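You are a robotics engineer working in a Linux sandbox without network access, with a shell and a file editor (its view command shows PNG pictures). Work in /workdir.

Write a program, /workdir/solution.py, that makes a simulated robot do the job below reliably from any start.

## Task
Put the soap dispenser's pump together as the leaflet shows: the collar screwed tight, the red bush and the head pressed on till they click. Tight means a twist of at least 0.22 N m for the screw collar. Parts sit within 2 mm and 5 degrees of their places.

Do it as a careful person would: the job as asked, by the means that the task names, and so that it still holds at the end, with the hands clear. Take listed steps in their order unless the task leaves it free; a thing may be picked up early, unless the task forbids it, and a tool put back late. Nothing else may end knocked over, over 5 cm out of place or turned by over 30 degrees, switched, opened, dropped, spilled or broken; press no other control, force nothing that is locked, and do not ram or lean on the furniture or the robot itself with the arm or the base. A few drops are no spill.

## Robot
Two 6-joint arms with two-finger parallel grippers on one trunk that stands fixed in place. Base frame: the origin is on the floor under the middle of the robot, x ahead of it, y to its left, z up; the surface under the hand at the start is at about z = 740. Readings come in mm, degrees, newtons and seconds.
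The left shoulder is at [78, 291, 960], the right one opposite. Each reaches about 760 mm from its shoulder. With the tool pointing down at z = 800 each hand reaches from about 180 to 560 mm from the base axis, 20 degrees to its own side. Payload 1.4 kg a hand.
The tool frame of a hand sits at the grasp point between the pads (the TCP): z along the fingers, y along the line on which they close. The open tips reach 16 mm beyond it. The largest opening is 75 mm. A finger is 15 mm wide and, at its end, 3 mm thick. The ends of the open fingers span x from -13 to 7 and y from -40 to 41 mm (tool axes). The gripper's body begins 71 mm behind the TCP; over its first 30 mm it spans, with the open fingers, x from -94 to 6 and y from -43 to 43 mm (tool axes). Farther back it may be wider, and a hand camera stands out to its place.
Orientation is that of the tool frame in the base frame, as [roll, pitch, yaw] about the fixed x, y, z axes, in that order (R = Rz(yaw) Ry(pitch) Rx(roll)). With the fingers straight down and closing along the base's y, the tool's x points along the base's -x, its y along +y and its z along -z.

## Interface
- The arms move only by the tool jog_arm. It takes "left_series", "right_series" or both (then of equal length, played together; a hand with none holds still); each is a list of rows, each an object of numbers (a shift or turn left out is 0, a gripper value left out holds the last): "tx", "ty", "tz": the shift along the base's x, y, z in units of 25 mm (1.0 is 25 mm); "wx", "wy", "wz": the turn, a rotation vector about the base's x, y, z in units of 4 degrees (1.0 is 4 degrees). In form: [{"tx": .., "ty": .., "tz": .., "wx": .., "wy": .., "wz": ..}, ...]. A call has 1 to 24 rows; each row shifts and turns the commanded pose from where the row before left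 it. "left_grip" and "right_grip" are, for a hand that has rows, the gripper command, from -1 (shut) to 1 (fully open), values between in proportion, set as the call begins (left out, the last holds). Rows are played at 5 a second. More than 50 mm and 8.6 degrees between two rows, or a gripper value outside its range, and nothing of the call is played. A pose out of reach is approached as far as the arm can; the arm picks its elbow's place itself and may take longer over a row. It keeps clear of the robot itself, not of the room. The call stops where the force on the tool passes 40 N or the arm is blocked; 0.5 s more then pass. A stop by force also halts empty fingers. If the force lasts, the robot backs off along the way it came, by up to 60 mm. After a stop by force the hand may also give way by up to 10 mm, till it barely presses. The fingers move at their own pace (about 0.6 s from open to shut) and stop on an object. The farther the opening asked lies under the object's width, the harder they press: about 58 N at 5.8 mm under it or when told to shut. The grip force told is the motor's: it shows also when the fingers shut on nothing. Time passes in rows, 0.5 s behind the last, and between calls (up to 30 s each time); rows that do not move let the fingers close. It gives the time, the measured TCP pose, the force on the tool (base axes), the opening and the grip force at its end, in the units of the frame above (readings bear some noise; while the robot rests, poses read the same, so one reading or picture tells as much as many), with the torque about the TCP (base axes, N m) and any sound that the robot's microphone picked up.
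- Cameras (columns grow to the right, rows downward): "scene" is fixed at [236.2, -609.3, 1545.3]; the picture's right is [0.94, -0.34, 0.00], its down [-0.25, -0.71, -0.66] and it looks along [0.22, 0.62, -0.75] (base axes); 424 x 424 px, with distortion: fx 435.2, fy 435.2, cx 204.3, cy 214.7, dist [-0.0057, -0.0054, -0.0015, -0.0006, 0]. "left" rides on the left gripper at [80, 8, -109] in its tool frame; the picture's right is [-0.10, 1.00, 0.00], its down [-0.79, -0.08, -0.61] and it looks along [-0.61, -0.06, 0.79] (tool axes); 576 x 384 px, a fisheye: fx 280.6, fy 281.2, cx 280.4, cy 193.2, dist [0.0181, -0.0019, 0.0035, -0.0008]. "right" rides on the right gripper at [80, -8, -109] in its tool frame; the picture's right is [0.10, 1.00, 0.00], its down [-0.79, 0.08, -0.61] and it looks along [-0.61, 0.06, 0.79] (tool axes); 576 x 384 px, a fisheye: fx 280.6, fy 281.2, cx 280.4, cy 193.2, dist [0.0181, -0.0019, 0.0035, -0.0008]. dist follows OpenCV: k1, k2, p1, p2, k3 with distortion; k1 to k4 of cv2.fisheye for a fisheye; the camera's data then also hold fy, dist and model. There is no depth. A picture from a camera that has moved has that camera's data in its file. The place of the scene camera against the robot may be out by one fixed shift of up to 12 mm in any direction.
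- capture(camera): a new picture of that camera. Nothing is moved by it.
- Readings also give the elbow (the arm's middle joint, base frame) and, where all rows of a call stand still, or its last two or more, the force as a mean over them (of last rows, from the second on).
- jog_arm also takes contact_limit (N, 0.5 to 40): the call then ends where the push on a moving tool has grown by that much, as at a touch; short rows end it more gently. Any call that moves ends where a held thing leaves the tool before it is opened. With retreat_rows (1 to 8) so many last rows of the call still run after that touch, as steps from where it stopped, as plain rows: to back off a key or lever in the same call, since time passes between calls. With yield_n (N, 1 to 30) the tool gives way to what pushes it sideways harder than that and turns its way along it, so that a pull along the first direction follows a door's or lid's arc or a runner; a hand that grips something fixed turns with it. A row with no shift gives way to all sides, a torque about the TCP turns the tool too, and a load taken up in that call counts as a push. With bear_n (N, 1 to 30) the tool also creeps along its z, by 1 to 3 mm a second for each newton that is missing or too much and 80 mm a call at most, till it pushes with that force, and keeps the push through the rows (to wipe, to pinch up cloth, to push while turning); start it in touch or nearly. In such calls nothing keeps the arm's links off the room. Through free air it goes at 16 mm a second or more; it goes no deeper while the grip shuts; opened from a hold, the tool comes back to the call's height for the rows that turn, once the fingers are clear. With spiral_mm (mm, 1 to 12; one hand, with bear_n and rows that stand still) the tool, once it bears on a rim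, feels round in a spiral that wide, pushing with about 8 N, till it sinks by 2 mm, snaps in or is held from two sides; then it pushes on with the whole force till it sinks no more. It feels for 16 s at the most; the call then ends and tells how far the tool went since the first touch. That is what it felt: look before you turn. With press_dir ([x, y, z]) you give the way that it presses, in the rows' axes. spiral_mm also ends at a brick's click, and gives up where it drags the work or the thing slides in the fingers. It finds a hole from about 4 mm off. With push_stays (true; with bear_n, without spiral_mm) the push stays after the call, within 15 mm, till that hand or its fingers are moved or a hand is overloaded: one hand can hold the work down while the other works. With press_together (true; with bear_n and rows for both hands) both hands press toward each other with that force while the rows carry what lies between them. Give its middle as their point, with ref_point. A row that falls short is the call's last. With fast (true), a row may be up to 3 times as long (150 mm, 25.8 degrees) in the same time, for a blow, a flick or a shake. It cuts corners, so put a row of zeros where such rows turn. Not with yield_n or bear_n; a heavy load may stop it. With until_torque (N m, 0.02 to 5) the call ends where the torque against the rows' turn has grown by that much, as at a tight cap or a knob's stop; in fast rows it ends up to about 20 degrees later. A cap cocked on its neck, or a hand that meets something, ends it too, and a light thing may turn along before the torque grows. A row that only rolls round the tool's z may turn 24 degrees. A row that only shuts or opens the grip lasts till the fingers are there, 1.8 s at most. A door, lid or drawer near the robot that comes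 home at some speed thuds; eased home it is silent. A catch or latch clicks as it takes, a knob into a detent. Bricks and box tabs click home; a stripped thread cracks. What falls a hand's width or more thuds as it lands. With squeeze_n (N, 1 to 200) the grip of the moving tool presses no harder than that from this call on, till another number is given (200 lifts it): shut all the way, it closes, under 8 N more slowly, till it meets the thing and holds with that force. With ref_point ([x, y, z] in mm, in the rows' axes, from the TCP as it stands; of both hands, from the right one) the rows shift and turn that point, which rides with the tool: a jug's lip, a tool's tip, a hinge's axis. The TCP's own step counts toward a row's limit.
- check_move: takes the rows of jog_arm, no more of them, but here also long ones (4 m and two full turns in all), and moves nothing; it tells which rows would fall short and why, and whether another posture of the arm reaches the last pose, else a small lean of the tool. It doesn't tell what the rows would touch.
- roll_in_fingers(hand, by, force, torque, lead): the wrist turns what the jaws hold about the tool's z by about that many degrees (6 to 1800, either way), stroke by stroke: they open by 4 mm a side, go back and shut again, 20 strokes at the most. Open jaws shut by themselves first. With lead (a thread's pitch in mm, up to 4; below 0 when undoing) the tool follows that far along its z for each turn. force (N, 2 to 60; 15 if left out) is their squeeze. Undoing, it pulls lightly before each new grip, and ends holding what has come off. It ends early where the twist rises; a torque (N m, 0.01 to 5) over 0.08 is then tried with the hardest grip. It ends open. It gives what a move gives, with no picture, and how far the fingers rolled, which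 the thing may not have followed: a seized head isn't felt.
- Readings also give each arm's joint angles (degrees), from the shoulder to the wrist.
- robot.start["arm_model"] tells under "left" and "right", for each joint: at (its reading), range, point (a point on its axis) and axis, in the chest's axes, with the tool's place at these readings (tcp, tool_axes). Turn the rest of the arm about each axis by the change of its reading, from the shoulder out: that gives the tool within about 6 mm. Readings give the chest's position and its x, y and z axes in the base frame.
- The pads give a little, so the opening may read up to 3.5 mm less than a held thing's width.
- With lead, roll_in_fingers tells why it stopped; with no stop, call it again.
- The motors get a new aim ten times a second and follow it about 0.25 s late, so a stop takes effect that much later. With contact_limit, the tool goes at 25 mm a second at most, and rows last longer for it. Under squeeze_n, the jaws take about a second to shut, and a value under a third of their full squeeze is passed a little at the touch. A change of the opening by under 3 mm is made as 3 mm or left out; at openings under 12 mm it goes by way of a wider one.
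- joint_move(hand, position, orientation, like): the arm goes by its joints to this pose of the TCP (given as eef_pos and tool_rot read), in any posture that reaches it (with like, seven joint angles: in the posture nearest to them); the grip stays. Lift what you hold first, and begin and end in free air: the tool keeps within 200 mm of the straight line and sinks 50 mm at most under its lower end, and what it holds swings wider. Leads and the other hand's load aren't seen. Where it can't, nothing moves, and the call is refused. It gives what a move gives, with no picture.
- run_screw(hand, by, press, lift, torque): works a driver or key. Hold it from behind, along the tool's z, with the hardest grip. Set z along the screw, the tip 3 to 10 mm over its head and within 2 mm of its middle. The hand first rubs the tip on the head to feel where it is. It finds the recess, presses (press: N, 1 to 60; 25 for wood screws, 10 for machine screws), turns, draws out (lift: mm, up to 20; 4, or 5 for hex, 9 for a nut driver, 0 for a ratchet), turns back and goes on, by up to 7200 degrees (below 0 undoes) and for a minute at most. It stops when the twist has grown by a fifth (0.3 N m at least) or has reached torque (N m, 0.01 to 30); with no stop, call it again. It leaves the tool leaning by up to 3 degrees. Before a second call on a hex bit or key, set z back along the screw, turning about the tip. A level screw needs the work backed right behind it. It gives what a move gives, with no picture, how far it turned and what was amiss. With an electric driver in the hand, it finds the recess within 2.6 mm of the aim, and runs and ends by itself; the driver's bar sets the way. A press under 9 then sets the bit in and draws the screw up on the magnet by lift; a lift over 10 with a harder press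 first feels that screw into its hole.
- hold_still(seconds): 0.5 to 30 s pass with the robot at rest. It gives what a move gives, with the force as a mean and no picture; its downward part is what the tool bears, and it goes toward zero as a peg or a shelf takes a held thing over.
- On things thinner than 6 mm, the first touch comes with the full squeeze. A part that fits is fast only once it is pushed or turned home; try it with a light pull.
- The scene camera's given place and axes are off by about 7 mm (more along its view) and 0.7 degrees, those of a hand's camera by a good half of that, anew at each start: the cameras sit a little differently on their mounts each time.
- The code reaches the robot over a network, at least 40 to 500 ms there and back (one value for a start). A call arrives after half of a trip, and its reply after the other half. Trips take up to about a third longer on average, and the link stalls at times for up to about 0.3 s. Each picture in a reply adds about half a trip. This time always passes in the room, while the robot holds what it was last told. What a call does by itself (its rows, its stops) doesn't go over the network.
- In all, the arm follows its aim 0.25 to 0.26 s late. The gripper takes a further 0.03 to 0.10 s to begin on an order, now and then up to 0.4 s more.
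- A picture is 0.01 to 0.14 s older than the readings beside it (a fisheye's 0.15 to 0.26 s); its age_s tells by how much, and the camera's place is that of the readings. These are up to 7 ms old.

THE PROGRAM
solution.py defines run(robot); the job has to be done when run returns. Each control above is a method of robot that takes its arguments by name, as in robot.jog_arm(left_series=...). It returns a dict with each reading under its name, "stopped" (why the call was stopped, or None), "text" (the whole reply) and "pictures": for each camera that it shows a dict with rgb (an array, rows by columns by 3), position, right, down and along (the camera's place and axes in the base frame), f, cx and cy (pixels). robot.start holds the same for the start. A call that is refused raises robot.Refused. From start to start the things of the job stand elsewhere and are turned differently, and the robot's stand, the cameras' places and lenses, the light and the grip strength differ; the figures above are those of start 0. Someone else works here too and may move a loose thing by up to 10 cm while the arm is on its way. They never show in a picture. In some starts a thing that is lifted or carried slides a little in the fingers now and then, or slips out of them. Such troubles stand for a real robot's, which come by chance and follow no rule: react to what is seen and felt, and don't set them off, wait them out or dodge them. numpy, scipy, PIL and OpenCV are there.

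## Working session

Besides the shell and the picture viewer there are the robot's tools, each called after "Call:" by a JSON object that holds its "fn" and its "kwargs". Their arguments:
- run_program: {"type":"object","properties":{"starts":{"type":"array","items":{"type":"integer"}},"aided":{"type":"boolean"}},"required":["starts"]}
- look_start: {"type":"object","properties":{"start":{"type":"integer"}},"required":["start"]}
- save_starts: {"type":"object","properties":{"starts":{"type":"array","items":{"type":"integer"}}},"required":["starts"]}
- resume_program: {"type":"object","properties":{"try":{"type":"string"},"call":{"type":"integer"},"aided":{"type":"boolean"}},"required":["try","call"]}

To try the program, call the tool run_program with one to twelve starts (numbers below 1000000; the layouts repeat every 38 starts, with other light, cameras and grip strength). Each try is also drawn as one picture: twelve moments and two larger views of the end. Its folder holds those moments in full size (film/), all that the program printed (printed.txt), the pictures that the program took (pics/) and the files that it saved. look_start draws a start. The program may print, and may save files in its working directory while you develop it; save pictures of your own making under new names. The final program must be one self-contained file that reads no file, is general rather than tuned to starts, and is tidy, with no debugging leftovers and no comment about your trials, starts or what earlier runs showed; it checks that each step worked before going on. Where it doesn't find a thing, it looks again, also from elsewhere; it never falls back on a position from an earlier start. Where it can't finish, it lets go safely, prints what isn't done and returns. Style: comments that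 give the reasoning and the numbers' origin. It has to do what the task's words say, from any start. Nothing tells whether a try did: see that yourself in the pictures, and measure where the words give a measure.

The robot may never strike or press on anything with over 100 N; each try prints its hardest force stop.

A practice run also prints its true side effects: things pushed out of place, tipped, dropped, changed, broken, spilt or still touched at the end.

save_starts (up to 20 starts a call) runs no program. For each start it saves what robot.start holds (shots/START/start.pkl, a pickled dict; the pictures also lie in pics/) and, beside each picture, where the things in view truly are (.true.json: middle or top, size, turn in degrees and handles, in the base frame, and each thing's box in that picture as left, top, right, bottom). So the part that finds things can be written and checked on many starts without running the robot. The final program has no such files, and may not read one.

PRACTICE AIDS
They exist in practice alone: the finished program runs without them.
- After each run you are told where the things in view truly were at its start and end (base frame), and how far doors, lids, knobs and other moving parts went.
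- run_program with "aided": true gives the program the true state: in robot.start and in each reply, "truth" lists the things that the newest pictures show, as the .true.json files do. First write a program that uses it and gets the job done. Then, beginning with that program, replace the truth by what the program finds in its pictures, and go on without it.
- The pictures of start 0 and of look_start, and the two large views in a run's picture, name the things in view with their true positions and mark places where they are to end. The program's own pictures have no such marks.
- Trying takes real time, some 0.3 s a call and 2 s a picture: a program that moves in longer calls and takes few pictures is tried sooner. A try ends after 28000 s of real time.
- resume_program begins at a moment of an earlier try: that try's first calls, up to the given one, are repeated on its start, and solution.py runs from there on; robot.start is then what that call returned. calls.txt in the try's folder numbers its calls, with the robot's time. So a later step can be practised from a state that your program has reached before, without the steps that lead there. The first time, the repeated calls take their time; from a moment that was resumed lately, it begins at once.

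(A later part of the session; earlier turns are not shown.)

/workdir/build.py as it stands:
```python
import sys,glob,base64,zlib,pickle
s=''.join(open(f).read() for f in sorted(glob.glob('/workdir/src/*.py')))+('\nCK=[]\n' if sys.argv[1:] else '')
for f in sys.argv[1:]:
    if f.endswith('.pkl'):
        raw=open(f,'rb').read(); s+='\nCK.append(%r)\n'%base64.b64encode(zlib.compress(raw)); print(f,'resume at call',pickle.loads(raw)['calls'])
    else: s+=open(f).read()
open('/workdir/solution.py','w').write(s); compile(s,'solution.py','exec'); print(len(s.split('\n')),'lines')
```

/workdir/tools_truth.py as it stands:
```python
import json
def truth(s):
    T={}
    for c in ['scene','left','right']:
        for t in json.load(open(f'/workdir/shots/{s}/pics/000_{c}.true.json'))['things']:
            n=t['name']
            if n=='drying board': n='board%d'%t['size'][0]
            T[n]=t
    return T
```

```bash
cd /workdir && ls && wc -l src/*.py
```

```text
build.py
dev_guard.py
dev_guard2.py
dev_hooks.py
dev_run.py
dev_setup.py
exp1.py
exp10.py
exp2.py
exp3.py
exp4.py
exp5.py
exp6.py
exp7.py
exp8.py
exp9.py
lg.sh
ovm.py
pics
rep.py
runs
shots
sm.sh
solution.py
src
start0
tmp
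tools_dev.py
tools_fake.py
tools_mont.py
tools_plot.py
tools_rec.py
tools_replay.py
tools_shape.py
tools_truth.py
v0.py
x0.py
zoom.py
    85 src/a_geometry.py
   152 src/b_solids.py
    41 src/c_parts.py
   259 src/d_view.py
   202 src/e_belief.py
   211 src/f_arm.py
   193 src/g_room.py
   154 src/h_eyes.py
   382 src/i_find.py
   337 src/j_hands.py
   241 src/k_fit.py
   138 src/l_screw.py
   203 src/m_job.py
  2598 total
```

```bash
cd /workdir && export OMP_NUM_THREADS=1 && time python3 tmp/s2.py 13 2>&1 | tail -30 | cut -c1-200
```

```text
13 [350.  70.] l2 l2 r2 l2 r2 r2 l2 l2 l2 noroute 1 calls 182 28s
real	0m28.642s
user	0m27.796s
sys	0m0.641s
```

```bash
cd /workdir && python3 build.py dev_hooks.py dev_run.py && wc -l solution.py && cat dev_run.py && cat sm.sh
```

```text
2701 lines
2700 solution.py

import traceback, base64, zlib
def checkpoint(arms,tag):
    b=arms[0].belief
    pickle.dump(dict(b=b.__dict__,tag=tag,calls=SPY[0].calls,pics=SPY[0].pics,truth=SPY[0].truth,
        arms=[{k:v for k,v in a.__dict__.items() if k not in('robot','belief','other','reply')} for a in arms]),open('ck_%s.pkl'%tag,'wb'))
    log('CHECKPOINT',tag,'call',SPY[0].calls,'real %.0f cpu %.0f'%(time.time()-SPY[0].t0,time.process_time()))
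def restore(arms):
    robot=SPY[0]; b=arms[0].belief
    d=min([pickle.loads(zlib.decompress(base64.b64decode(c))) for c in CK],key=lambda d:sum(np.abs(d['b']['motors'][s]-b.motors[s]).sum() for s in SIDES))
    robot.calls,robot.pics=d['calls'],d['pics']; robot.truth={**d['truth'],**robot.truth}; b.__dict__.update(d['b'])
    for a,s in zip(arms,d['arms']): a.__dict__.update(s)
    WAIT[0]=d['tag']
WAIT=[None]; STOP=[None]
_get_bearings,_persist,_run,_locate,_seated=get_bearings,persist,run,locate,seated
def get_bearings(arms):
    if CK: restore(arms)
    else: _get_bearings(arms); compare(arms[0].belief,list(SHAPES))
    return True
def persist(arms,step,*details):
    tag=details[0] if details else {screw:'screw',place_bottle:'bottle',get_bearings:None}[step]
    if tag:
        if WAIT[0] not in (None,tag): return
        WAIT[0]=None; checkpoint(arms,tag)
        if tag==STOP[0]: raise SystemError('stop at '+tag)
    _persist(arms,step,*details)
def locate(arms,name):
    _locate(arms,name); compare(arms[0].belief,[name])
def seated(arms,name):
    r=_seated(arms,name); log('SEATED',name,r); compare(arms[0].belief,[name,'bottle']); return r
def run(robot):
    SPY[0]=Spy(robot)
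    try: _run(SPY[0])
    except Exception: log(traceback.format_exc()); print('FAILED',traceback.format_exc()[-160:])
    log('time',time.time()-SPY[0].t0,'calls',SPY[0].calls,'cpu',time.process_time())
#!/bin/bash
# sm.sh run : one-screen summary
for d in /workdir/runs/$1*; do echo "== ${d##*/} $(cat $d/printed.txt | head -c 150 | tr '\n' ' ') $(grep '^time' $d/log.txt | awk '{printf "real %.0f calls %d",$2,$4}')"
grep -E "^TROUBLE|SEATED.*False|  lost|SHORT|thud|left the tool|  attempt|Error|would meet" $d/log.txt | sed "s/^ *! [0-9]* jog_arm//; s/[(']//g; s/,)//; s/TROUBLE/T/; s/  */ /g; s/.*would meet/GUARD/" | cut -c1-90 | awk '{if(!($0 in c))o[n++]=$0; c[$0]++} END{for(i=0;i<n&&i<'${2:-10}';i++)printf "   %dx %s\n",c[o[i]],o[i]}'; done
```

Call:
{"fn": "run_program", "kwargs": {"starts": [13,12,9,15,17,18,20,23], "aided": true}}

```text
start 13: the program ran to its end; ended at 906 s after 558 calls; force stops 0; side effects: none; picture: runs/050_start13/film.png
truly, at the start (base frame, mm): soap dispenser middle [432.0, 35.0, 811.0], turned 10.0 degrees; seal ring middle [555.0, 111.0, 745.0], turned 18.0 degrees; pump barrel middle [547.0, 370.0, 780.0], turned -111.0 degrees; dip tube middle [421.0, -309.0, 789.0], turned -81.0 degrees; valve ball middle [554.0, 214.0, 746.0], turned -44.0 degrees; pump spring middle [557.0, -221.0, 758.0], turned 101.0 degrees; pump piston middle [410.0, -246.0, 785.0], turned -81.0 degrees; guide bush middle [419.0, 329.0, 747.0], turned 23.0 degrees; screw collar middle [336.0, -26.0, 759.0], turned 82.0 degrees; pump head middle [314.0, 309.0, 753.0], turned 37.0 degrees; drying board middle [400.0, -182.0, 777.0], turned -81.0 degrees; drying board middle [361.0, 274.0, 771.0], turned -92.0 degrees
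truly, at the end (base frame, mm): soap dispenser middle [384.0, 57.0, 811.0], turned 5.0 degrees; pump barrel middle [385.0, 57.0, 858.0], turned -180.0 degrees; pump piston middle [385.0, 57.0, 903.0], turned -30.0 degrees; guide bush middle [385.0, 57.0, 900.0], turned -9.0 degrees; screw collar middle [384.0, 57.0, 880.0], turned 86.0 degrees; pump head middle [392.0, 47.0, 937.0], turned 36.0 degrees; drying board middle [360.0, 274.0, 771.0], turned -91.0 degrees; drying board middle [400.0, -180.0, 777.0], turned -81.0 degrees
The pump is put together.

start 12: the program ran to its end; ended at 1078 s after 657 calls; force stops 0; side effects: none; picture: runs/050_start12/film.png
truly, at the start (base frame, mm): soap dispenser middle [434.0, -225.0, 811.0], turned 63.0 degrees; seal ring middle [430.0, -341.0, 745.0], turned 134.0 degrees; pump barrel middle [577.0, 334.0, 753.0], turned 173.0 degrees; dip tube middle [602.0, -415.0, 789.0], turned -79.0 degrees; valve ball middle [598.0, 323.0, 746.0], turned 120.0 degrees; pump spring middle [550.0, -150.0, 770.0], turned 44.0 degrees; pump piston middle [589.0, -353.0, 785.0], turned -79.0 degrees; guide bush middle [454.0, 19.0, 747.0], turned -62.0 degrees; screw collar middle [464.0, 160.0, 751.0], turned 85.0 degrees; pump head middle [480.0, 91.0, 753.0], turned 1.0 degrees; drying board middle [577.0, -290.0, 777.0], turned -79.0 degrees
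truly, at the end (base frame, mm): soap dispenser middle [356.0, -1.0, 811.0], turned 96.0 degrees; seal ring middle [356.0, -1.0, 881.0], turned -172.0 degrees; pump barrel middle [356.0, -1.0, 858.0], turned 98.0 degrees; pump piston middle [277.0, -206.0, 747.0], turned -70.0 degrees; guide bush middle [380.0, -210.0, 747.0], turned -93.0 degrees; screw collar middle [464.0, 160.0, 751.0], turned 85.0 degrees; pump head middle [480.0, 91.0, 753.0], turned 1.0 degrees; drying board middle [577.0, -290.0, 777.0], turned -79.0 degrees; drying board middle [555.0, 150.0, 771.0], turned -90.0 degrees
Gave up, as the piston is not to be seen in its place.  Not done: put the bush in; put the collar in; screw the collar tight; put the head in.

start 9: the program ran to its end; ended at 971 s after 581 calls; force stops 0; side effects: none; picture: runs/050_start9/film.png
truly, at the start (base frame, mm): soap dispenser middle [371.0, -128.0, 811.0], turned 92.0 degrees; seal ring middle [536.0, -44.0, 745.0], turned 139.0 degrees; pump barrel middle [413.0, -13.0, 780.0], turned 157.0 degrees; dip tube middle [468.0, -374.0, 789.0], turned -90.0 degrees; valve ball middle [519.0, 100.0, 758.0], turned 129.0 degrees; pump spring middle [587.0, -259.0, 758.0], turned -125.0 degrees; pump piston middle [468.0, -310.0, 785.0], turned -90.0 degrees; guide bush middle [529.0, 147.0, 759.0], turned -34.0 degrees; screw collar middle [586.0, -115.0, 751.0], turned -46.0 degrees; pump head middle [579.0, 327.0, 753.0], turned 8.0 degrees; drying board middle [468.0, -246.0, 777.0], turned -90.0 degrees; drying board middle [476.0, 217.0, 771.0], turned -81.0 degrees
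truly, at the end (base frame, mm): soap dispenser middle [331.0, 17.0, 811.0], turned 108.0 degrees; pump barrel middle [331.0, 16.0, 858.0], turned 145.0 degrees; pump piston middle [331.0, 16.0, 903.0], turned -49.0 degrees; guide bush middle [331.0, 16.0, 900.0], turned -64.0 degrees; screw collar middle [331.0, 17.0, 880.0], turned -21.0 degrees; pump head middle [333.0, 4.0, 937.0], turned 13.0 degrees; drying board middle [468.0, -245.0, 777.0], turned -90.0 degrees; drying board middle [476.0, 217.0, 771.0], turned -81.0 degrees
The pump is put together.

start 15: the program ran to its end; ended at 893 s after 548 calls; force stops 0; side effects: none; picture: runs/050_start15/film.png
truly, at the start (base frame, mm): soap dispenser middle [389.0, 11.0, 811.0], turned 179.0 degrees; seal ring middle [408.0, -60.0, 745.0], turned -7.0 degrees; pump barrel middle [425.0, 91.0, 780.0], turned -37.0 degrees; dip tube middle [584.0, -309.0, 789.0], turned -83.0 degrees; pump spring middle [423.0, -152.0, 758.0], turned 13.0 degrees; pump piston middle [576.0, -245.0, 785.0], turned -83.0 degrees; guide bush middle [478.0, 438.0, 747.0], turned 82.0 degrees; screw collar middle [513.0, -261.0, 757.0], turned -179.0 degrees; pump head middle [582.0, 368.0, 753.0], turned 6.0 degrees; drying board middle [569.0, -181.0, 777.0], turned -83.0 degrees; drying board middle [505.0, 250.0, 771.0], turned -90.0 degrees
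truly, at the end (base frame, mm): soap dispenser middle [346.0, 16.0, 811.0], turned 174.0 degrees; pump barrel middle [345.0, 15.0, 858.0], turned -55.0 degrees; pump piston middle [345.0, 15.0, 903.0], turned -54.0 degrees; guide bush middle [345.0, 15.0, 900.0], turned 26.0 degrees; screw collar middle [346.0, 16.0, 880.0], turned -148.0 degrees; pump head middle [333.0, 15.0, 938.0], turned -89.0 degrees; drying board middle [505.0, 250.0, 771.0], turned -90.0 degrees; drying board middle [569.0, -181.0, 777.0], turned -83.0 degrees
The pump is put together.

start 17: the program ran to its end; ended at 1083 s after 634 calls; force stops 0; side effects: none; picture: runs/050_start17/film.png
truly, at the start (base frame, mm): soap dispenser middle [665.0, 121.0, 811.0], turned 171.0 degrees; seal ring middle [545.0, -71.0, 745.0], turned -108.0 degrees; pump barrel middle [574.0, 306.0, 780.0], turned 30.0 degrees; dip tube middle [436.0, -361.0, 789.0], turned -89.0 degrees; valve ball middle [416.0, 261.0, 746.0], turned 103.0 degrees; pump spring middle [398.0, -238.0, 770.0], turned 34.0 degrees; pump piston middle [435.0, -297.0, 785.0], turned -89.0 degrees; guide bush middle [577.0, 89.0, 747.0], turned 138.0 degrees; screw collar middle [365.0, -419.0, 751.0], turned -32.0 degrees; pump head middle [492.0, 336.0, 753.0], turned -2.0 degrees; drying board middle [505.0, 150.0, 771.0], turned -90.0 degrees; drying board middle [434.0, -233.0, 777.0], turned -89.0 degrees
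truly, at the end (base frame, mm): soap dispenser middle [352.0, -4.0, 811.0], turned 148.0 degrees; pump barrel middle [352.0, -4.0, 858.0], turned -24.0 degrees; pump piston middle [352.0, -4.0, 903.0], turned -62.0 degrees; guide bush middle [352.0, -4.0, 900.0], turned 94.0 degrees; screw collar middle [352.0, -4.0, 880.0], turned 31.0 degrees; pump head middle [339.0, -3.0, 937.0], turned -92.0 degrees; drying board middle [434.0, -233.0, 777.0], turned -89.0 degrees; drying board middle [476.0, 151.0, 771.0], turned -101.0 degrees
The pump is put together.

start 18: the program ran to its end; ended at 1137 s after 686 calls; force stops 0; side effects: none; picture: runs/050_start18/film.png
truly, at the start (base frame, mm): soap dispenser middle [315.0, 117.0, 811.0], turned -43.0 degrees; seal ring middle [589.0, 77.0, 745.0], turned -96.0 degrees; pump barrel middle [518.0, 123.0, 780.0], turned -24.0 degrees; dip tube middle [349.0, -286.0, 789.0], turned -79.0 degrees; valve ball middle [371.0, 248.0, 746.0], turned -21.0 degrees; pump spring middle [552.0, -131.0, 758.0], turned -17.0 degrees; pump piston middle [337.0, -223.0, 785.0], turned -79.0 degrees; guide bush middle [382.0, 215.0, 747.0], turned 80.0 degrees; screw collar middle [239.0, -80.0, 751.0], turned 48.0 degrees; pump head middle [550.0, 345.0, 753.0], turned 105.0 degrees; drying board middle [326.0, -160.0, 777.0], turned -79.0 degrees; drying board middle [455.0, 250.0, 771.0], turned -90.0 degrees
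truly, at the end (base frame, mm): soap dispenser middle [396.0, 20.0, 811.0], turned -47.0 degrees; pump barrel middle [396.0, 20.0, 858.0], turned -59.0 degrees; pump piston middle [396.0, 20.0, 903.0], turned -59.0 degrees; guide bush middle [396.0, 20.0, 900.0], turned 40.0 degrees; screw collar middle [396.0, 20.0, 880.0], turned 161.0 degrees; pump head middle [407.0, 13.0, 937.0], turned 56.0 degrees; drying board middle [326.0, -160.0, 777.0], turned -80.0 degrees; drying board middle [455.0, 250.0, 771.0], turned -90.0 degrees
The pump is put together.

start 20: the program ran to its end; ended at 1055 s after 590 calls; force stops 0; side effects: none; picture: runs/050_start20/film.png
truly, at the start (base frame, mm): soap dispenser middle [465.0, -37.0, 811.0], turned 32.0 degrees; seal ring middle [597.0, -72.0, 745.0], turned 105.0 degrees; pump barrel middle [417.0, 247.0, 780.0], turned 116.0 degrees; dip tube middle [508.0, -436.0, 789.0], turned -86.0 degrees; valve ball middle [485.0, 321.0, 746.0], turned -144.0 degrees; pump spring middle [406.0, -234.0, 758.0], turned 118.0 degrees; pump piston middle [504.0, -372.0, 785.0], turned -86.0 degrees; guide bush middle [522.0, 207.0, 759.0], turned -146.0 degrees; screw collar middle [604.0, -392.0, 751.0], turned -41.0 degrees; pump head middle [586.0, 214.0, 753.0], turned 12.0 degrees; drying board middle [500.0, -308.0, 777.0], turned -86.0 degrees; drying board middle [505.0, 150.0, 771.0], turned -90.0 degrees
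truly, at the end (base frame, mm): soap dispenser middle [358.0, -1.0, 811.0], turned 50.0 degrees; pump barrel middle [358.0, -1.0, 858.0], turned 73.0 degrees; pump piston middle [358.0, -1.0, 903.0], turned -47.0 degrees; guide bush middle [358.0, -1.0, 900.0], turned -155.0 degrees; screw collar middle [358.0, -1.0, 880.0], turned 1.0 degrees; pump head middle [363.0, -13.0, 937.0], turned 19.0 degrees; drying board middle [499.0, -308.0, 777.0], turned -87.0 degrees; drying board middle [505.0, 150.0, 771.0], turned -90.0 degrees
The pump is put together.

start 23: the program ran to its end; ended at 1175 s after 593 calls; force stops 0; side effects: none; picture: runs/050_start23/film.png
truly, at the start (base frame, mm): soap dispenser middle [562.0, 5.0, 811.0], turned -46.0 degrees; seal ring middle [289.0, -37.0, 745.0], turned 146.0 degrees; pump barrel middle [534.0, 312.0, 780.0], turned -18.0 degrees; dip tube middle [455.0, -348.0, 789.0], turned -90.0 degrees; valve ball middle [455.0, 213.0, 746.0], turned 54.0 degrees; pump spring middle [540.0, -196.0, 758.0], turned 22.0 degrees; pump piston middle [455.0, -284.0, 785.0], turned -90.0 degrees; guide bush middle [537.0, 93.0, 747.0], turned 165.0 degrees; screw collar middle [551.0, -258.0, 751.0], turned -92.0 degrees; pump head middle [469.0, 143.0, 753.0], turned -100.0 degrees; drying board middle [398.0, 198.0, 771.0], turned -94.0 degrees; drying board middle [455.0, -220.0, 777.0], turned -90.0 degrees
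truly, at the end (base frame, mm): soap dispenser middle [372.0, 4.0, 811.0], turned -48.0 degrees; pump barrel middle [372.0, 4.0, 858.0], turned -83.0 degrees; pump piston middle [372.0, 4.0, 903.0], turned -49.0 degrees; guide bush middle [372.0, 4.0, 900.0], turned 141.0 degrees; screw collar middle [372.0, 4.0, 880.0], turned -66.0 degrees; pump head middle [362.0, 12.0, 937.0], turned -130.0 degrees; drying board middle [398.0, 198.0, 771.0], turned -94.0 degrees; drying board middle [455.0, -219.0, 777.0], turned -90.0 degrees
The pump is put together.
```

```bash
cd /workdir && ./sm.sh 050 14
```

```text
== 050_start12 Gave up, as the piston is not to be seen in its place.  Not done: put the bush in; put the collar in; screw the collar tight; put the head in.  real 1027 calls 657
   1x T tube the tube is not where it was
   1x SEATED ball False
   1x T bush the barrel is not to be seen in its place
   8x T bush the piston is not to be seen in its place
   1x T bush the bottle is not where it was
   1x  None | heard: thud
== 050_start13 The pump is put together.  real 1042 calls 558
== 050_start15 The pump is put together.  real 1043 calls 548
== 050_start17 The pump is put together.  real 1169 calls 634
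   1x T bush a straight move leaves the reach of the arm
   1x  attempt back_off a straight move leaves the reach of the arm
== 050_start18 The pump is put together.  real 1514 calls 686
== 050_start20 The pump is put together.  real 1111 calls 590
== 050_start23 The pump is put together.  real 1319 calls 593
   1x  stopped in row 4 left hand): the held thing left the tool; the commanded pose is now the 
   1x T ) stopped in row 4 left hand): the held thing left the tool
   1x  lost bottle 0.0
   1x SEATED piston False
== 050_start9 The pump is put together.  real 1042 calls 581
   1x T tube the tube is not where it was
```

```bash
cd /workdir && cat src/k_fit.py src/m_job.py
```

```text
# ======================================================================================
# Putting a part in.
# ======================================================================================

# For each part, as heights of its foot above the bottle's: where it is brought to, the rims that it
# must pass (whose, and where), where it is let go, and where it then rests.
Seat = collections.namedtuple('Seat', 'above rims free rest')
BARREL = 77.6
MOUTH, STEM = BARREL + 80.2, 197
SEATS = {'ring': Seat(172, [('bottle', 142)], 138.5, 136),
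         'barrel': Seat(176, [('ring', 146)], BARREL + 6, BARREL),
         'tube': Seat(MOUTH + 30, [('barrel', MOUTH), ('barrel', MOUTH - 60)], MOUTH - 62, 24),
         'ball': Seat(MOUTH + 30, [('barrel', MOUTH)], MOUTH + 4, 89),
         'spring': Seat(MOUTH + 30, [('barrel', MOUTH)], MOUTH - 20, 94),
         'piston': Seat(MOUTH + 30, [('barrel', MOUTH)], MOUTH - 18, 130),
         'bush': Seat(STEM + 30, [('piston', STEM), ('barrel', MOUTH)], MOUTH - 2, MOUTH - 5.8),
         'collar': Seat(STEM + 22, [('bottle', 149.5)], 140, 135),
         'head': Seat(STEM + 30, [('piston', STEM)], STEM - 3, STEM - 12)}

PRESSED = ('bush', 'head')
# How far above its seat a part may be measured and yet count as down on it.
SLIGHT = {'ring': 2, 'barrel': 2.5, 'piston': 3, 'bush': 0.8, 'collar': 3, 'head': 1.2}


class BottleMoved(Trouble):
    def __str__(self):
        return 'the bottle is not where it was'


def on_axis(belief, host, height):
    """The point at a height above the bottle's foot that lies over the top of the host."""
    top = carry(belief.at(host), max(solid.high for solid in SHAPES[host]) * EZ)
    return np.r_[top[:2], belief.at('bottle')[2, 3] + height]


def watch(helper, heights, postures):
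    """Brings a hand's camera to where it sees the bottle's axis at these heights from the side,
    clear of the other arm's postures."""
    points = helper.belief.at('bottle')[:3, 3] + np.outer(heights, EZ)
    own = bearing(helper, points[0])
    for span, distances, dips in ((30, (150, 180, 220), (15, 25, 35)), (60, (180, 220, 270), (15, 30, 45))):
        q = vantage(helper, points, own + np.arange(-span, span + 1, 15), own, distances, dips, avoid=postures)
        if q is not None:
            travel(helper, q, opening=OPEN)
            if not look(helper, ['bottle'])['bottle']:
                raise BottleMoved
            return
    raise Trouble('no place for the second camera')


def foot_levers(arm):
    """How far the load's foot moves in the room for one degree of each joint."""
    foot = arm.belief.values[arm.load][:3, 3]
    return arm.tool[:3, :3] @ (adjoint(pose(-foot)) @ joint_levers(arm.q))[:3]


def foot_height(arm):
    return arm.belief.at(arm.load)[2, 3] - arm.belief.at('bottle')[2, 3]


def wiggle(arm, radius):
    """Draws the load twice round a spiral while it bears lightly on a rim, so that it finds the
    hole.  The wrist gives 5 mm to a newton, so the load's own circles are much smaller."""
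    aim, steps = arm.aim, np.arange(22)
    spiral = (radius + steps[:, None] / 7) * np.c_[np.cos(0.6 * steps), np.sin(0.6 * steps)]
    aims = np.tile(aim, (24, 1))
    aims[:22, 3:5] += spiral @ np.linalg.inv(foot_levers(arm)[:2, 3:5]).T
    arm.play(aims)


def sight(arm, *hosts):
    """Looks at the load and its host with both cameras."""
    about = [arm.load, *hosts]
    found = [look(eye, about, steady=['spring']) for eye in (arm, arm.other)]
    for name in about:
        if not any(f[name] for f in found):
            raise Trouble('the %s is not to be seen in its place' % name)


def line_up(arm, R, host, rim):
    """Brings the load's foot just over a rim, till both cameras agree that it is there.  Returns
    how far the foot moves for one degree of the shoulder."""
    belief = arm.belief
    arm.line(upright_at(arm, R, on_axis(belief, host, rim + 9)), 6, free=False)
    for enough in (0.4, 0.6, 0.7, 0.9, 1.2):
        sight(arm, host)
        way, foot = foot_levers(arm)[:, 1], belief.values[arm.load][:3, 3]
        goal = upright_at(arm, R, on_axis(belief, host, rim) + 4.5 * way / way[2])
        if arm.settle(goal, foot, across=enough, along=2.5, tilt=1.5, axis=unit(way), tries=0):
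            break
        arm.settle(goal, foot, across=0.4, along=1.8, tilt=1.0, axis=unit(way))
    log('   lined up', enough, belief.at(arm.load)[:3, 3] - on_axis(belief, host, rim), 'tilt %.1f' % angle(belief.at(arm.load)[:3, 2], EZ))
    return way


def enter(arm, R, host, rim, depth):
    """Dips the load in past a rim.  One that skids off over the rim is lined up anew."""
    belief, name = arm.belief, arm.load
    for skid in (2, 4, 8):
        way = line_up(arm, R, host, rim)
        # The ball is let fall from here.  Fingertips that followed it into the bore would catch there.
        if depth <= 0:
            return
        # The shoulder alone takes it down, as every joint that moves adds to the scatter.
        arm.step_joints(np.eye(6)[1] * (rim - depth - 1.5 - foot_height(arm)) / way[2])
        for radius in (2, 5, 5, None):
            off = belief.at(name)[:3, 3] - on_axis(belief, host, rim)
            log('   dipped', off, arm.force)
            if off[2] < max(0.3 * depth, 1) - depth:
                return
            if radius is None or norm(off[:2]) > skid:
                break
            wiggle(arm, radius)
    raise Trouble('the %s does not go into the %s' % (name, host))


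def lower(arm, R, host, height):
    """Takes the load straight down, in steps so short that a snag pushes with a few newtons only.
    Returns whether it got there."""
    step, stalls = 6, 0
    while foot_height(arm) > height + 2.5 and stalls < 3:
        before = foot_height(arm)
        aim = max(before - step, height)
        arm.line(upright_at(arm, R, on_axis(arm.belief, host, aim)), 5, free=False)
        log('   lower', arm.belief.at(arm.load)[:3, 3] - on_axis(arm.belief, host, aim), arm.force)
        step = min(step + 3, 15)
        if foot_height(arm) > aim + 3:
            step = 6
            wiggle(arm, 2)
        stalls += foot_height(arm) > before - 1.5
    return stalls < 3


def insert(arm):
    """Brings the load over the bottle and as far in as the fingers can take it."""
    belief, name = arm.belief, arm.load
    above, rims, free, _ = SEATS[name]
    (host, first), (_, last) = rims[0], rims[-1]
    R = choose_heading(arm, on_axis(belief, host, free), above - free, [name, 'bottle'])
    postures = arm.motors_for(np.array([upright_at(arm, R, on_axis(belief, host, h)) for h in (above, last, free)]))
    watch(arm.other, (min(first, MOUTH) - 25, first, above - 10), postures)
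    travel(arm, postures[0])
    sight(arm)
    for host, rim in rims:
        if (rim < first or name == 'collar') and not lower(arm, R, host, rim + 9):
            raise Trouble('the %s is stuck' % name)
        if not held_well(arm):
            raise Trouble('the %s has slid in the fingers' % name)
        # Fingers that came down farther on the part than they should would meet the rim.
        stop = free + max(HOLDS[name][0] - 0.5 - fingertips(arm), 0)
        enter(arm, R, host, rim, min(4.5, rim - stop))
    # What sticks well inside is better let go: drawing it out again would lift the barrel with it.
    if not lower(arm, R, host, stop):
        arm.relax()
        sight(arm)
        if foot_height(arm) > rim - 6:
            raise Trouble('the %s is stuck' % name)
    log('   in', belief.at(name)[:3, 3] - on_axis(belief, host, free), arm.force)
    look(arm.other, [name], steady=['spring'])


def press(arm):
    """Pushes the load straight down, harder and harder, till it clicks."""
    q = arm.q
    for force in (4, 8, 12, 16, 20, 25, 30):
        if not arm.clicked:
            aim = q + arm.strain_for(q, force)
            arm.play([*ramp_to(arm.aim, aim, 5), aim, aim, aim])
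            log('   press', force, arm.force, arm.belief.at(arm.load)[:3, 3], arm.q - q)
    arm.play(ramp_to(arm.aim, arm.q, 8))


def stand_on_axis(belief, name, height, play):
    """Takes it that a part stands upright over its host, `play` mm about a height."""
    R = (inverse(belief.at('bottle')) @ belief.at(name if name in belief.values else 'bottle'))[:3, :3]
    x, y, _ = carry(inverse(belief.at('bottle')), on_axis(belief, SEATS[name].rims[-1][0], height))
    belief.put(name, pose((x, y, height), swing(R[:, 2], EZ) @ R), spread(0.6, 0.6, play, 1.5, 1.5, 5), 'bottle')


def jiggle(arms):
    """A part may hang in the barrel by friction alone.  Rocking the barrel in the neck frees it."""
    arm = take_hold(arms, 'barrel')
    wiggle(arm, 4)
    release(arm, 'bottle', spread(0.5, 0.5, 0.3, 0.5, 0.5, 1), 60)


def peer(arms, name):
    """Looks straight down the barrel's bore.  Returns whether a part shows in it, and whether
    it lies at the bottom.

    The floor there has a third of the wall's light or less.  The tube's cup makes it yellow: red
    exceeds blue by half of their sum.  The ball makes it grey, with a black gap round it at 7 mm
    from the axis.  The spring's coils hide that gap and are thrice as light as the floor."""
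    belief = arms[0].belief
    mouth, floor = on_axis(belief, 'barrel', MOUTH), on_axis(belief, 'barrel', SEATS['spring'].rest)
    for arm in arms:
        own = bearing(arm, mouth)
        q = vantage(arm, np.array([mouth, floor]), own + np.arange(-60, 61, 20), own, (150, 175, 200), (90,))
        if q is not None:
            make_way(arm, q[None])
            travel(arm, q, opening=OPEN)
            view = arm.photo()
            if not any(look(arm, ['barrel', 'bottle'], view).values()):
                raise BottleMoved
            rings = [[turn(a * EZ) @ (radius, 0, 0) for a in range(0, 360, 15)] for radius in (3, 7, 10)]
            spots = carry(inverse(camera_of(view)), on_axis(belief, 'barrel', SEATS['spring'].rest) + rings)
            colours = sample(view.rgb, view.pixel(spots))
            (red, _, blue), (middle, edge, wall) = colours[0].mean(0), np.median(colours.mean(2), 1)
            yellow = (red - blue) / (red + blue + 2) > 0.25
            log('   peer', name, '%.2f' % ((red - blue) / (red + blue + 2)), middle, edge, wall)
            inside = {'tube': yellow, 'ball': not yellow, 'spring': edge > 1.4 * middle}[name]
            return inside, name != 'tube' or middle < 0.4 * wall
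    raise Trouble('no place to look down the barrel from')


def seated(arms, name):
    """Whether a part sits in its place.  If it shows elsewhere on the bottle, the belief has it
    there; if it shows nowhere, it is forgotten."""
    belief, (_, _, free, rest) = arms[0].belief, SEATS[name]
    sunk = name in ('tube', 'ball', 'spring')
    stand_on_axis(belief, name, free if sunk else (2 * rest + free) / 3, 1.5 if sunk else (free - rest) / 2)
    found = [look(eye, ['bottle', name], steady=['spring']) for eye in arms]
    if not any(f['bottle'] and f[name] is not None for f in found):
        travel(arms[1], HOME[arms[1].side])
        watch(arms[0], (120, STEM), arms[1].q[None])
        found[0] = look(arms[0], [name], steady=['spring'])
    found = [f[name] for f in found]
    height, tilt = belief.values[name][2, 3], angle(belief.at(name)[:3, 2], EZ)
    log('   seated', name, found, belief.values[name][:3, 3], 'tilt %.1f' % tilt)
    if sunk and not all(found):
        inside, down = peer(arms, name)
        if inside:
            stand_on_axis(belief, name, rest if down else height, 0.5)
            return down
    if not (all if name == 'spring' else any)(found):
        belief.forget(name)
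        return False
    clicked = name in PRESSED and any(arm.clicked for arm in arms)
    return not sunk and (clicked or height < rest + SLIGHT[name] and tilt < 6)


# ======================================================================================
# The job.
# ======================================================================================

def get_bearings(arms):
    """Finds the boards, the leaflet and the parts."""
    views = []
    for arm in arms:
        picture = arm.robot.start['pictures'][arm.side]
        arm.grey = table_grey(picture)
        views.append(arm.develop(picture))
        learn_mount(arm, views[-1])
    for aside in (0, 12, -12):
        views += survey(arms, aside)
        try:
            find_boards(arms, views)
        except Trouble:
            continue
        arms[0].belief.put('leaflet', find_leaflet(views), spread(5, 25, 0.1, 0.1, 0.1, 2))
        search(views)
        return True
    raise Trouble('the drying boards are not to be found')


def gaps_at(belief, spots, names):
    """How far each spot on the table is from the nearest of the things."""
    points = np.insert(spots, 2, TABLE + 6, -1)
    return np.min([solid.distance(carry(inverse(belief.at(name)), points)) for name in names
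                   if belief.frames.get(name) == 'room' for solid in SHAPES[name]] + [np.full(len(spots), 999)], 0)


def free_spot(arm):
    """A place in easy reach with room all round, well away from the bottle."""
    spots = square(np.arange(-400, 501, 10.0))
    spots = spots[(spots[:, 0] > 290) & (np.abs(spots[:, 1]) < 400)]
    cost = (norm(spots - (370, 0.7 * SHOULDERS[arm.side][1])) + 5 * np.maximum(70 - gaps_at(arm.belief, spots, SHAPES), 0)
            + 5 * np.maximum(120 - gaps_at(arm.belief, spots, ['bottle']), 0))
    return spots[cost.argmin()]


def station_costs(belief, spots):
    """The bottle is best stood midway between the arms, where both hands reach it from many sides,
    with room for them between it and the boards and parts."""
    boards, parts = gaps_at(belief, spots, BOARDS), gaps_at(belief, spots, SEATS)
    return (norm((spots - (355, 0)) * (1.3, 1)) + 3 * np.maximum(75 - parts, 0) + 2 * np.maximum(60 - boards, 0)
            + 1000 * (boards < 38) + 1000 * (parts < 40))


def choose_station(arms):
    """Where the pump is to be put together, or None if the bottle stands well enough as it is."""
    belief = arms[0].belief
    T = belief.at('bottle')
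    spots = np.vstack([T[:2, 3], square(np.arange(-140, 141, 10.0)) + (440, 0)])
    cost = station_costs(belief, spots)
    cost[0] += -50 if belief.frames['bottle'] == 'room' and T[2, 2] > 0.99 and T[2, 3] < TABLE + 4 else np.inf
    best = np.inf, None
    for _ in range(12):
        k = cost.argmin()
        if cost[k] + 80 < best[0]:
            screwing = min(plan_screwing(arm, np.r_[spots[k], TABLE])[0] for arm in arms)
            log('station', spots[k], cost[k], screwing)
            best = min(best, (cost[k] + 20 * screwing, k), key=lambda option: option[0])
            cost[norm(spots - spots[k]) < 25] = np.inf
    if best[0] > 900:
        raise Trouble('no room on the table to work on the bottle')
    return spots[best[1]] if best[1] else None


def holder(arms):
    return next((arm for arm in arms if arm.load), None)


def take(arms, name):
    """The arm that holds a thing fit to be put in.  It is picked up and passed on as need be."""
    belief = arms[0].belief
    for _ in range(6):
        arm = holder(arms)
        if arm is None:
            if belief.frames.get(name) != 'bottle':
                locate(arms, name)
            arm = pick(arms, name)
        seen = sees_load(arm)
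        if seen and held_well(arm):
            return arm
        if not (seen and hand_over(arm)):
            set_down(arm, free_spot(arm))
    raise Trouble('the %s is not to be held the right way' % name)


def place_bottle(arms):
    """Returns whether the bottle stands where both hands can work on it; if not, moves it there."""
    belief, arm = arms[0].belief, holder(arms)
    if not (arm and arm.load == 'bottle'):
        locate(arms, 'bottle')
    for name in SEATS:
        if belief.frames.get(name) == 'bottle':
            belief.loosen(name, spread(1, 1, 0.3, 1, 1, 1))
    spot = choose_station(arms)
    if spot is not None:
        if arm and arm.load != 'bottle':
            set_down(arm, free_spot(arm))
        if not holder(arms):
            pick(arms, 'bottle')
        set_down(take(arms, 'bottle'), spot)
    return spot is None


def put_in(arms, name):
    """One go at putting a part in, from wherever it is.  Returns whether it then sits in its place."""
    belief = arms[0].belief
    if belief.frames.get(name) in ('bottle', None) and seated(arms, name):
        return True
    if belief.frames.get(name) == 'bottle' and name in ('tube', 'spring', 'piston'):
        jiggle(arms)
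        if seated(arms, name):
            return True
    for arm in arms:
        arm.clicked = False
    if name in PRESSED and belief.frames.get(name) == 'bottle' and belief.values[name][2, 3] < SEATS[name].free + 1.5:
        arm = take_hold(arms, name)
    else:
        arm = take(arms, name)
        insert(arm)
    if name in PRESSED:
        press(arm)
    release(arm, 'bottle', np.zeros((6, 6)), 60 if name in ('bush', 'collar') else 30)
    return seated([arm.other, arm], name)


def back_off(arm):
    """Takes a hand out of touch.  One with a load goes straight up; an empty one opens first."""
    belief = arm.belief
    arm.relax()
    if arm.load and arm.opening < 2.5:
        log('   lost', arm.load, arm.opening)
        belief.forget(arm.load)
        arm.load, arm.sag = None, np.zeros(6)
    if arm.load:
        foot = belief.at(arm.load)[:3, 3]
        tops = [carry(belief.at(name), 2 * middle_of(name)) for name in ('bottle', *SEATS) if belief.chain(name)[-1] == 'room']
        clear = max([top[2] for top in tops if norm((top - foot)[:2]) < 12] + [TABLE + rise_for(arm.load)]) + 12
        arm.line(shifted(arm.tool, max(clear - foot[2], 5) * EZ), 8)
    elif clearance(arm, arm.q[None])[0] < 12:
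        arm.fingers(min(arm.opening + 15, OPEN))
        back = -arm.tool[:3, 2]
        goals = [shifted(arm.tool, 55 * way) for way in (back, EZ, unit(back + EZ), unit(back * (1, 1, 0.01)))]
        arm.line(max(goals, key=lambda goal: np.minimum(clearance(arm, arm.straight(goal)), 12).mean()), 8)


def attempt(step, *details):
    """Does a step that may fail without harm."""
    try:
        step(*details)
    except Trouble as trouble:
        log('   attempt', step.__name__, trouble)


def unload(arms):
    for arm in arms:
        if arm.load:
            attempt(set_down, arm, free_spot(arm))


def persist(arms, step, *details):
    """Does a step till it has worked.  After a trouble the hands back off; every third time a
    load is put down, to be gripped anew."""
    why = 'it does not end up in its place'
    for go in range(1, 11):
        try:
            if step(arms, *details):
                return
        except Trouble as trouble:
            log('TROUBLE', details, trouble)
            why = str(trouble)
            # The upper hand goes first, as the lower one may be steadying the bottle.
            for arm in sorted(arms, key=lambda arm: -arm.tool[2, 3]):
                attempt(back_off, arm)
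            if isinstance(trouble, BottleMoved):
                persist(arms, place_bottle)
            if go % 3 == 0:
                unload(arms)
    raise Trouble(why)


def run(robot):
    belief = Belief(SHAPES)
    arms = [Arm(side, robot, belief) for side in SIDES]
    arms[0].other, arms[1].other = arms[1], arms[0]
    steps = [('put the %s in' % name, put_in, name) for name in SEATS]
    steps.insert(-1, ('screw the collar tight', screw))
    steps[:0] = [('find the things', get_bearings), ('stand the bottle in reach', place_bottle)]
    try:
        while steps:
            persist(arms, *steps[0][1:])
            del steps[0]
        print('The pump is put together.')
    except Trouble as trouble:
        print('Gave up, as %s.  Not done: %s.' % (trouble, '; '.join(step[0] for step in steps)))
        unload(arms)
    for arm in arms:
        attempt(travel, arm, HOME[arm.side], 35, None if arm.load else OPEN)
```

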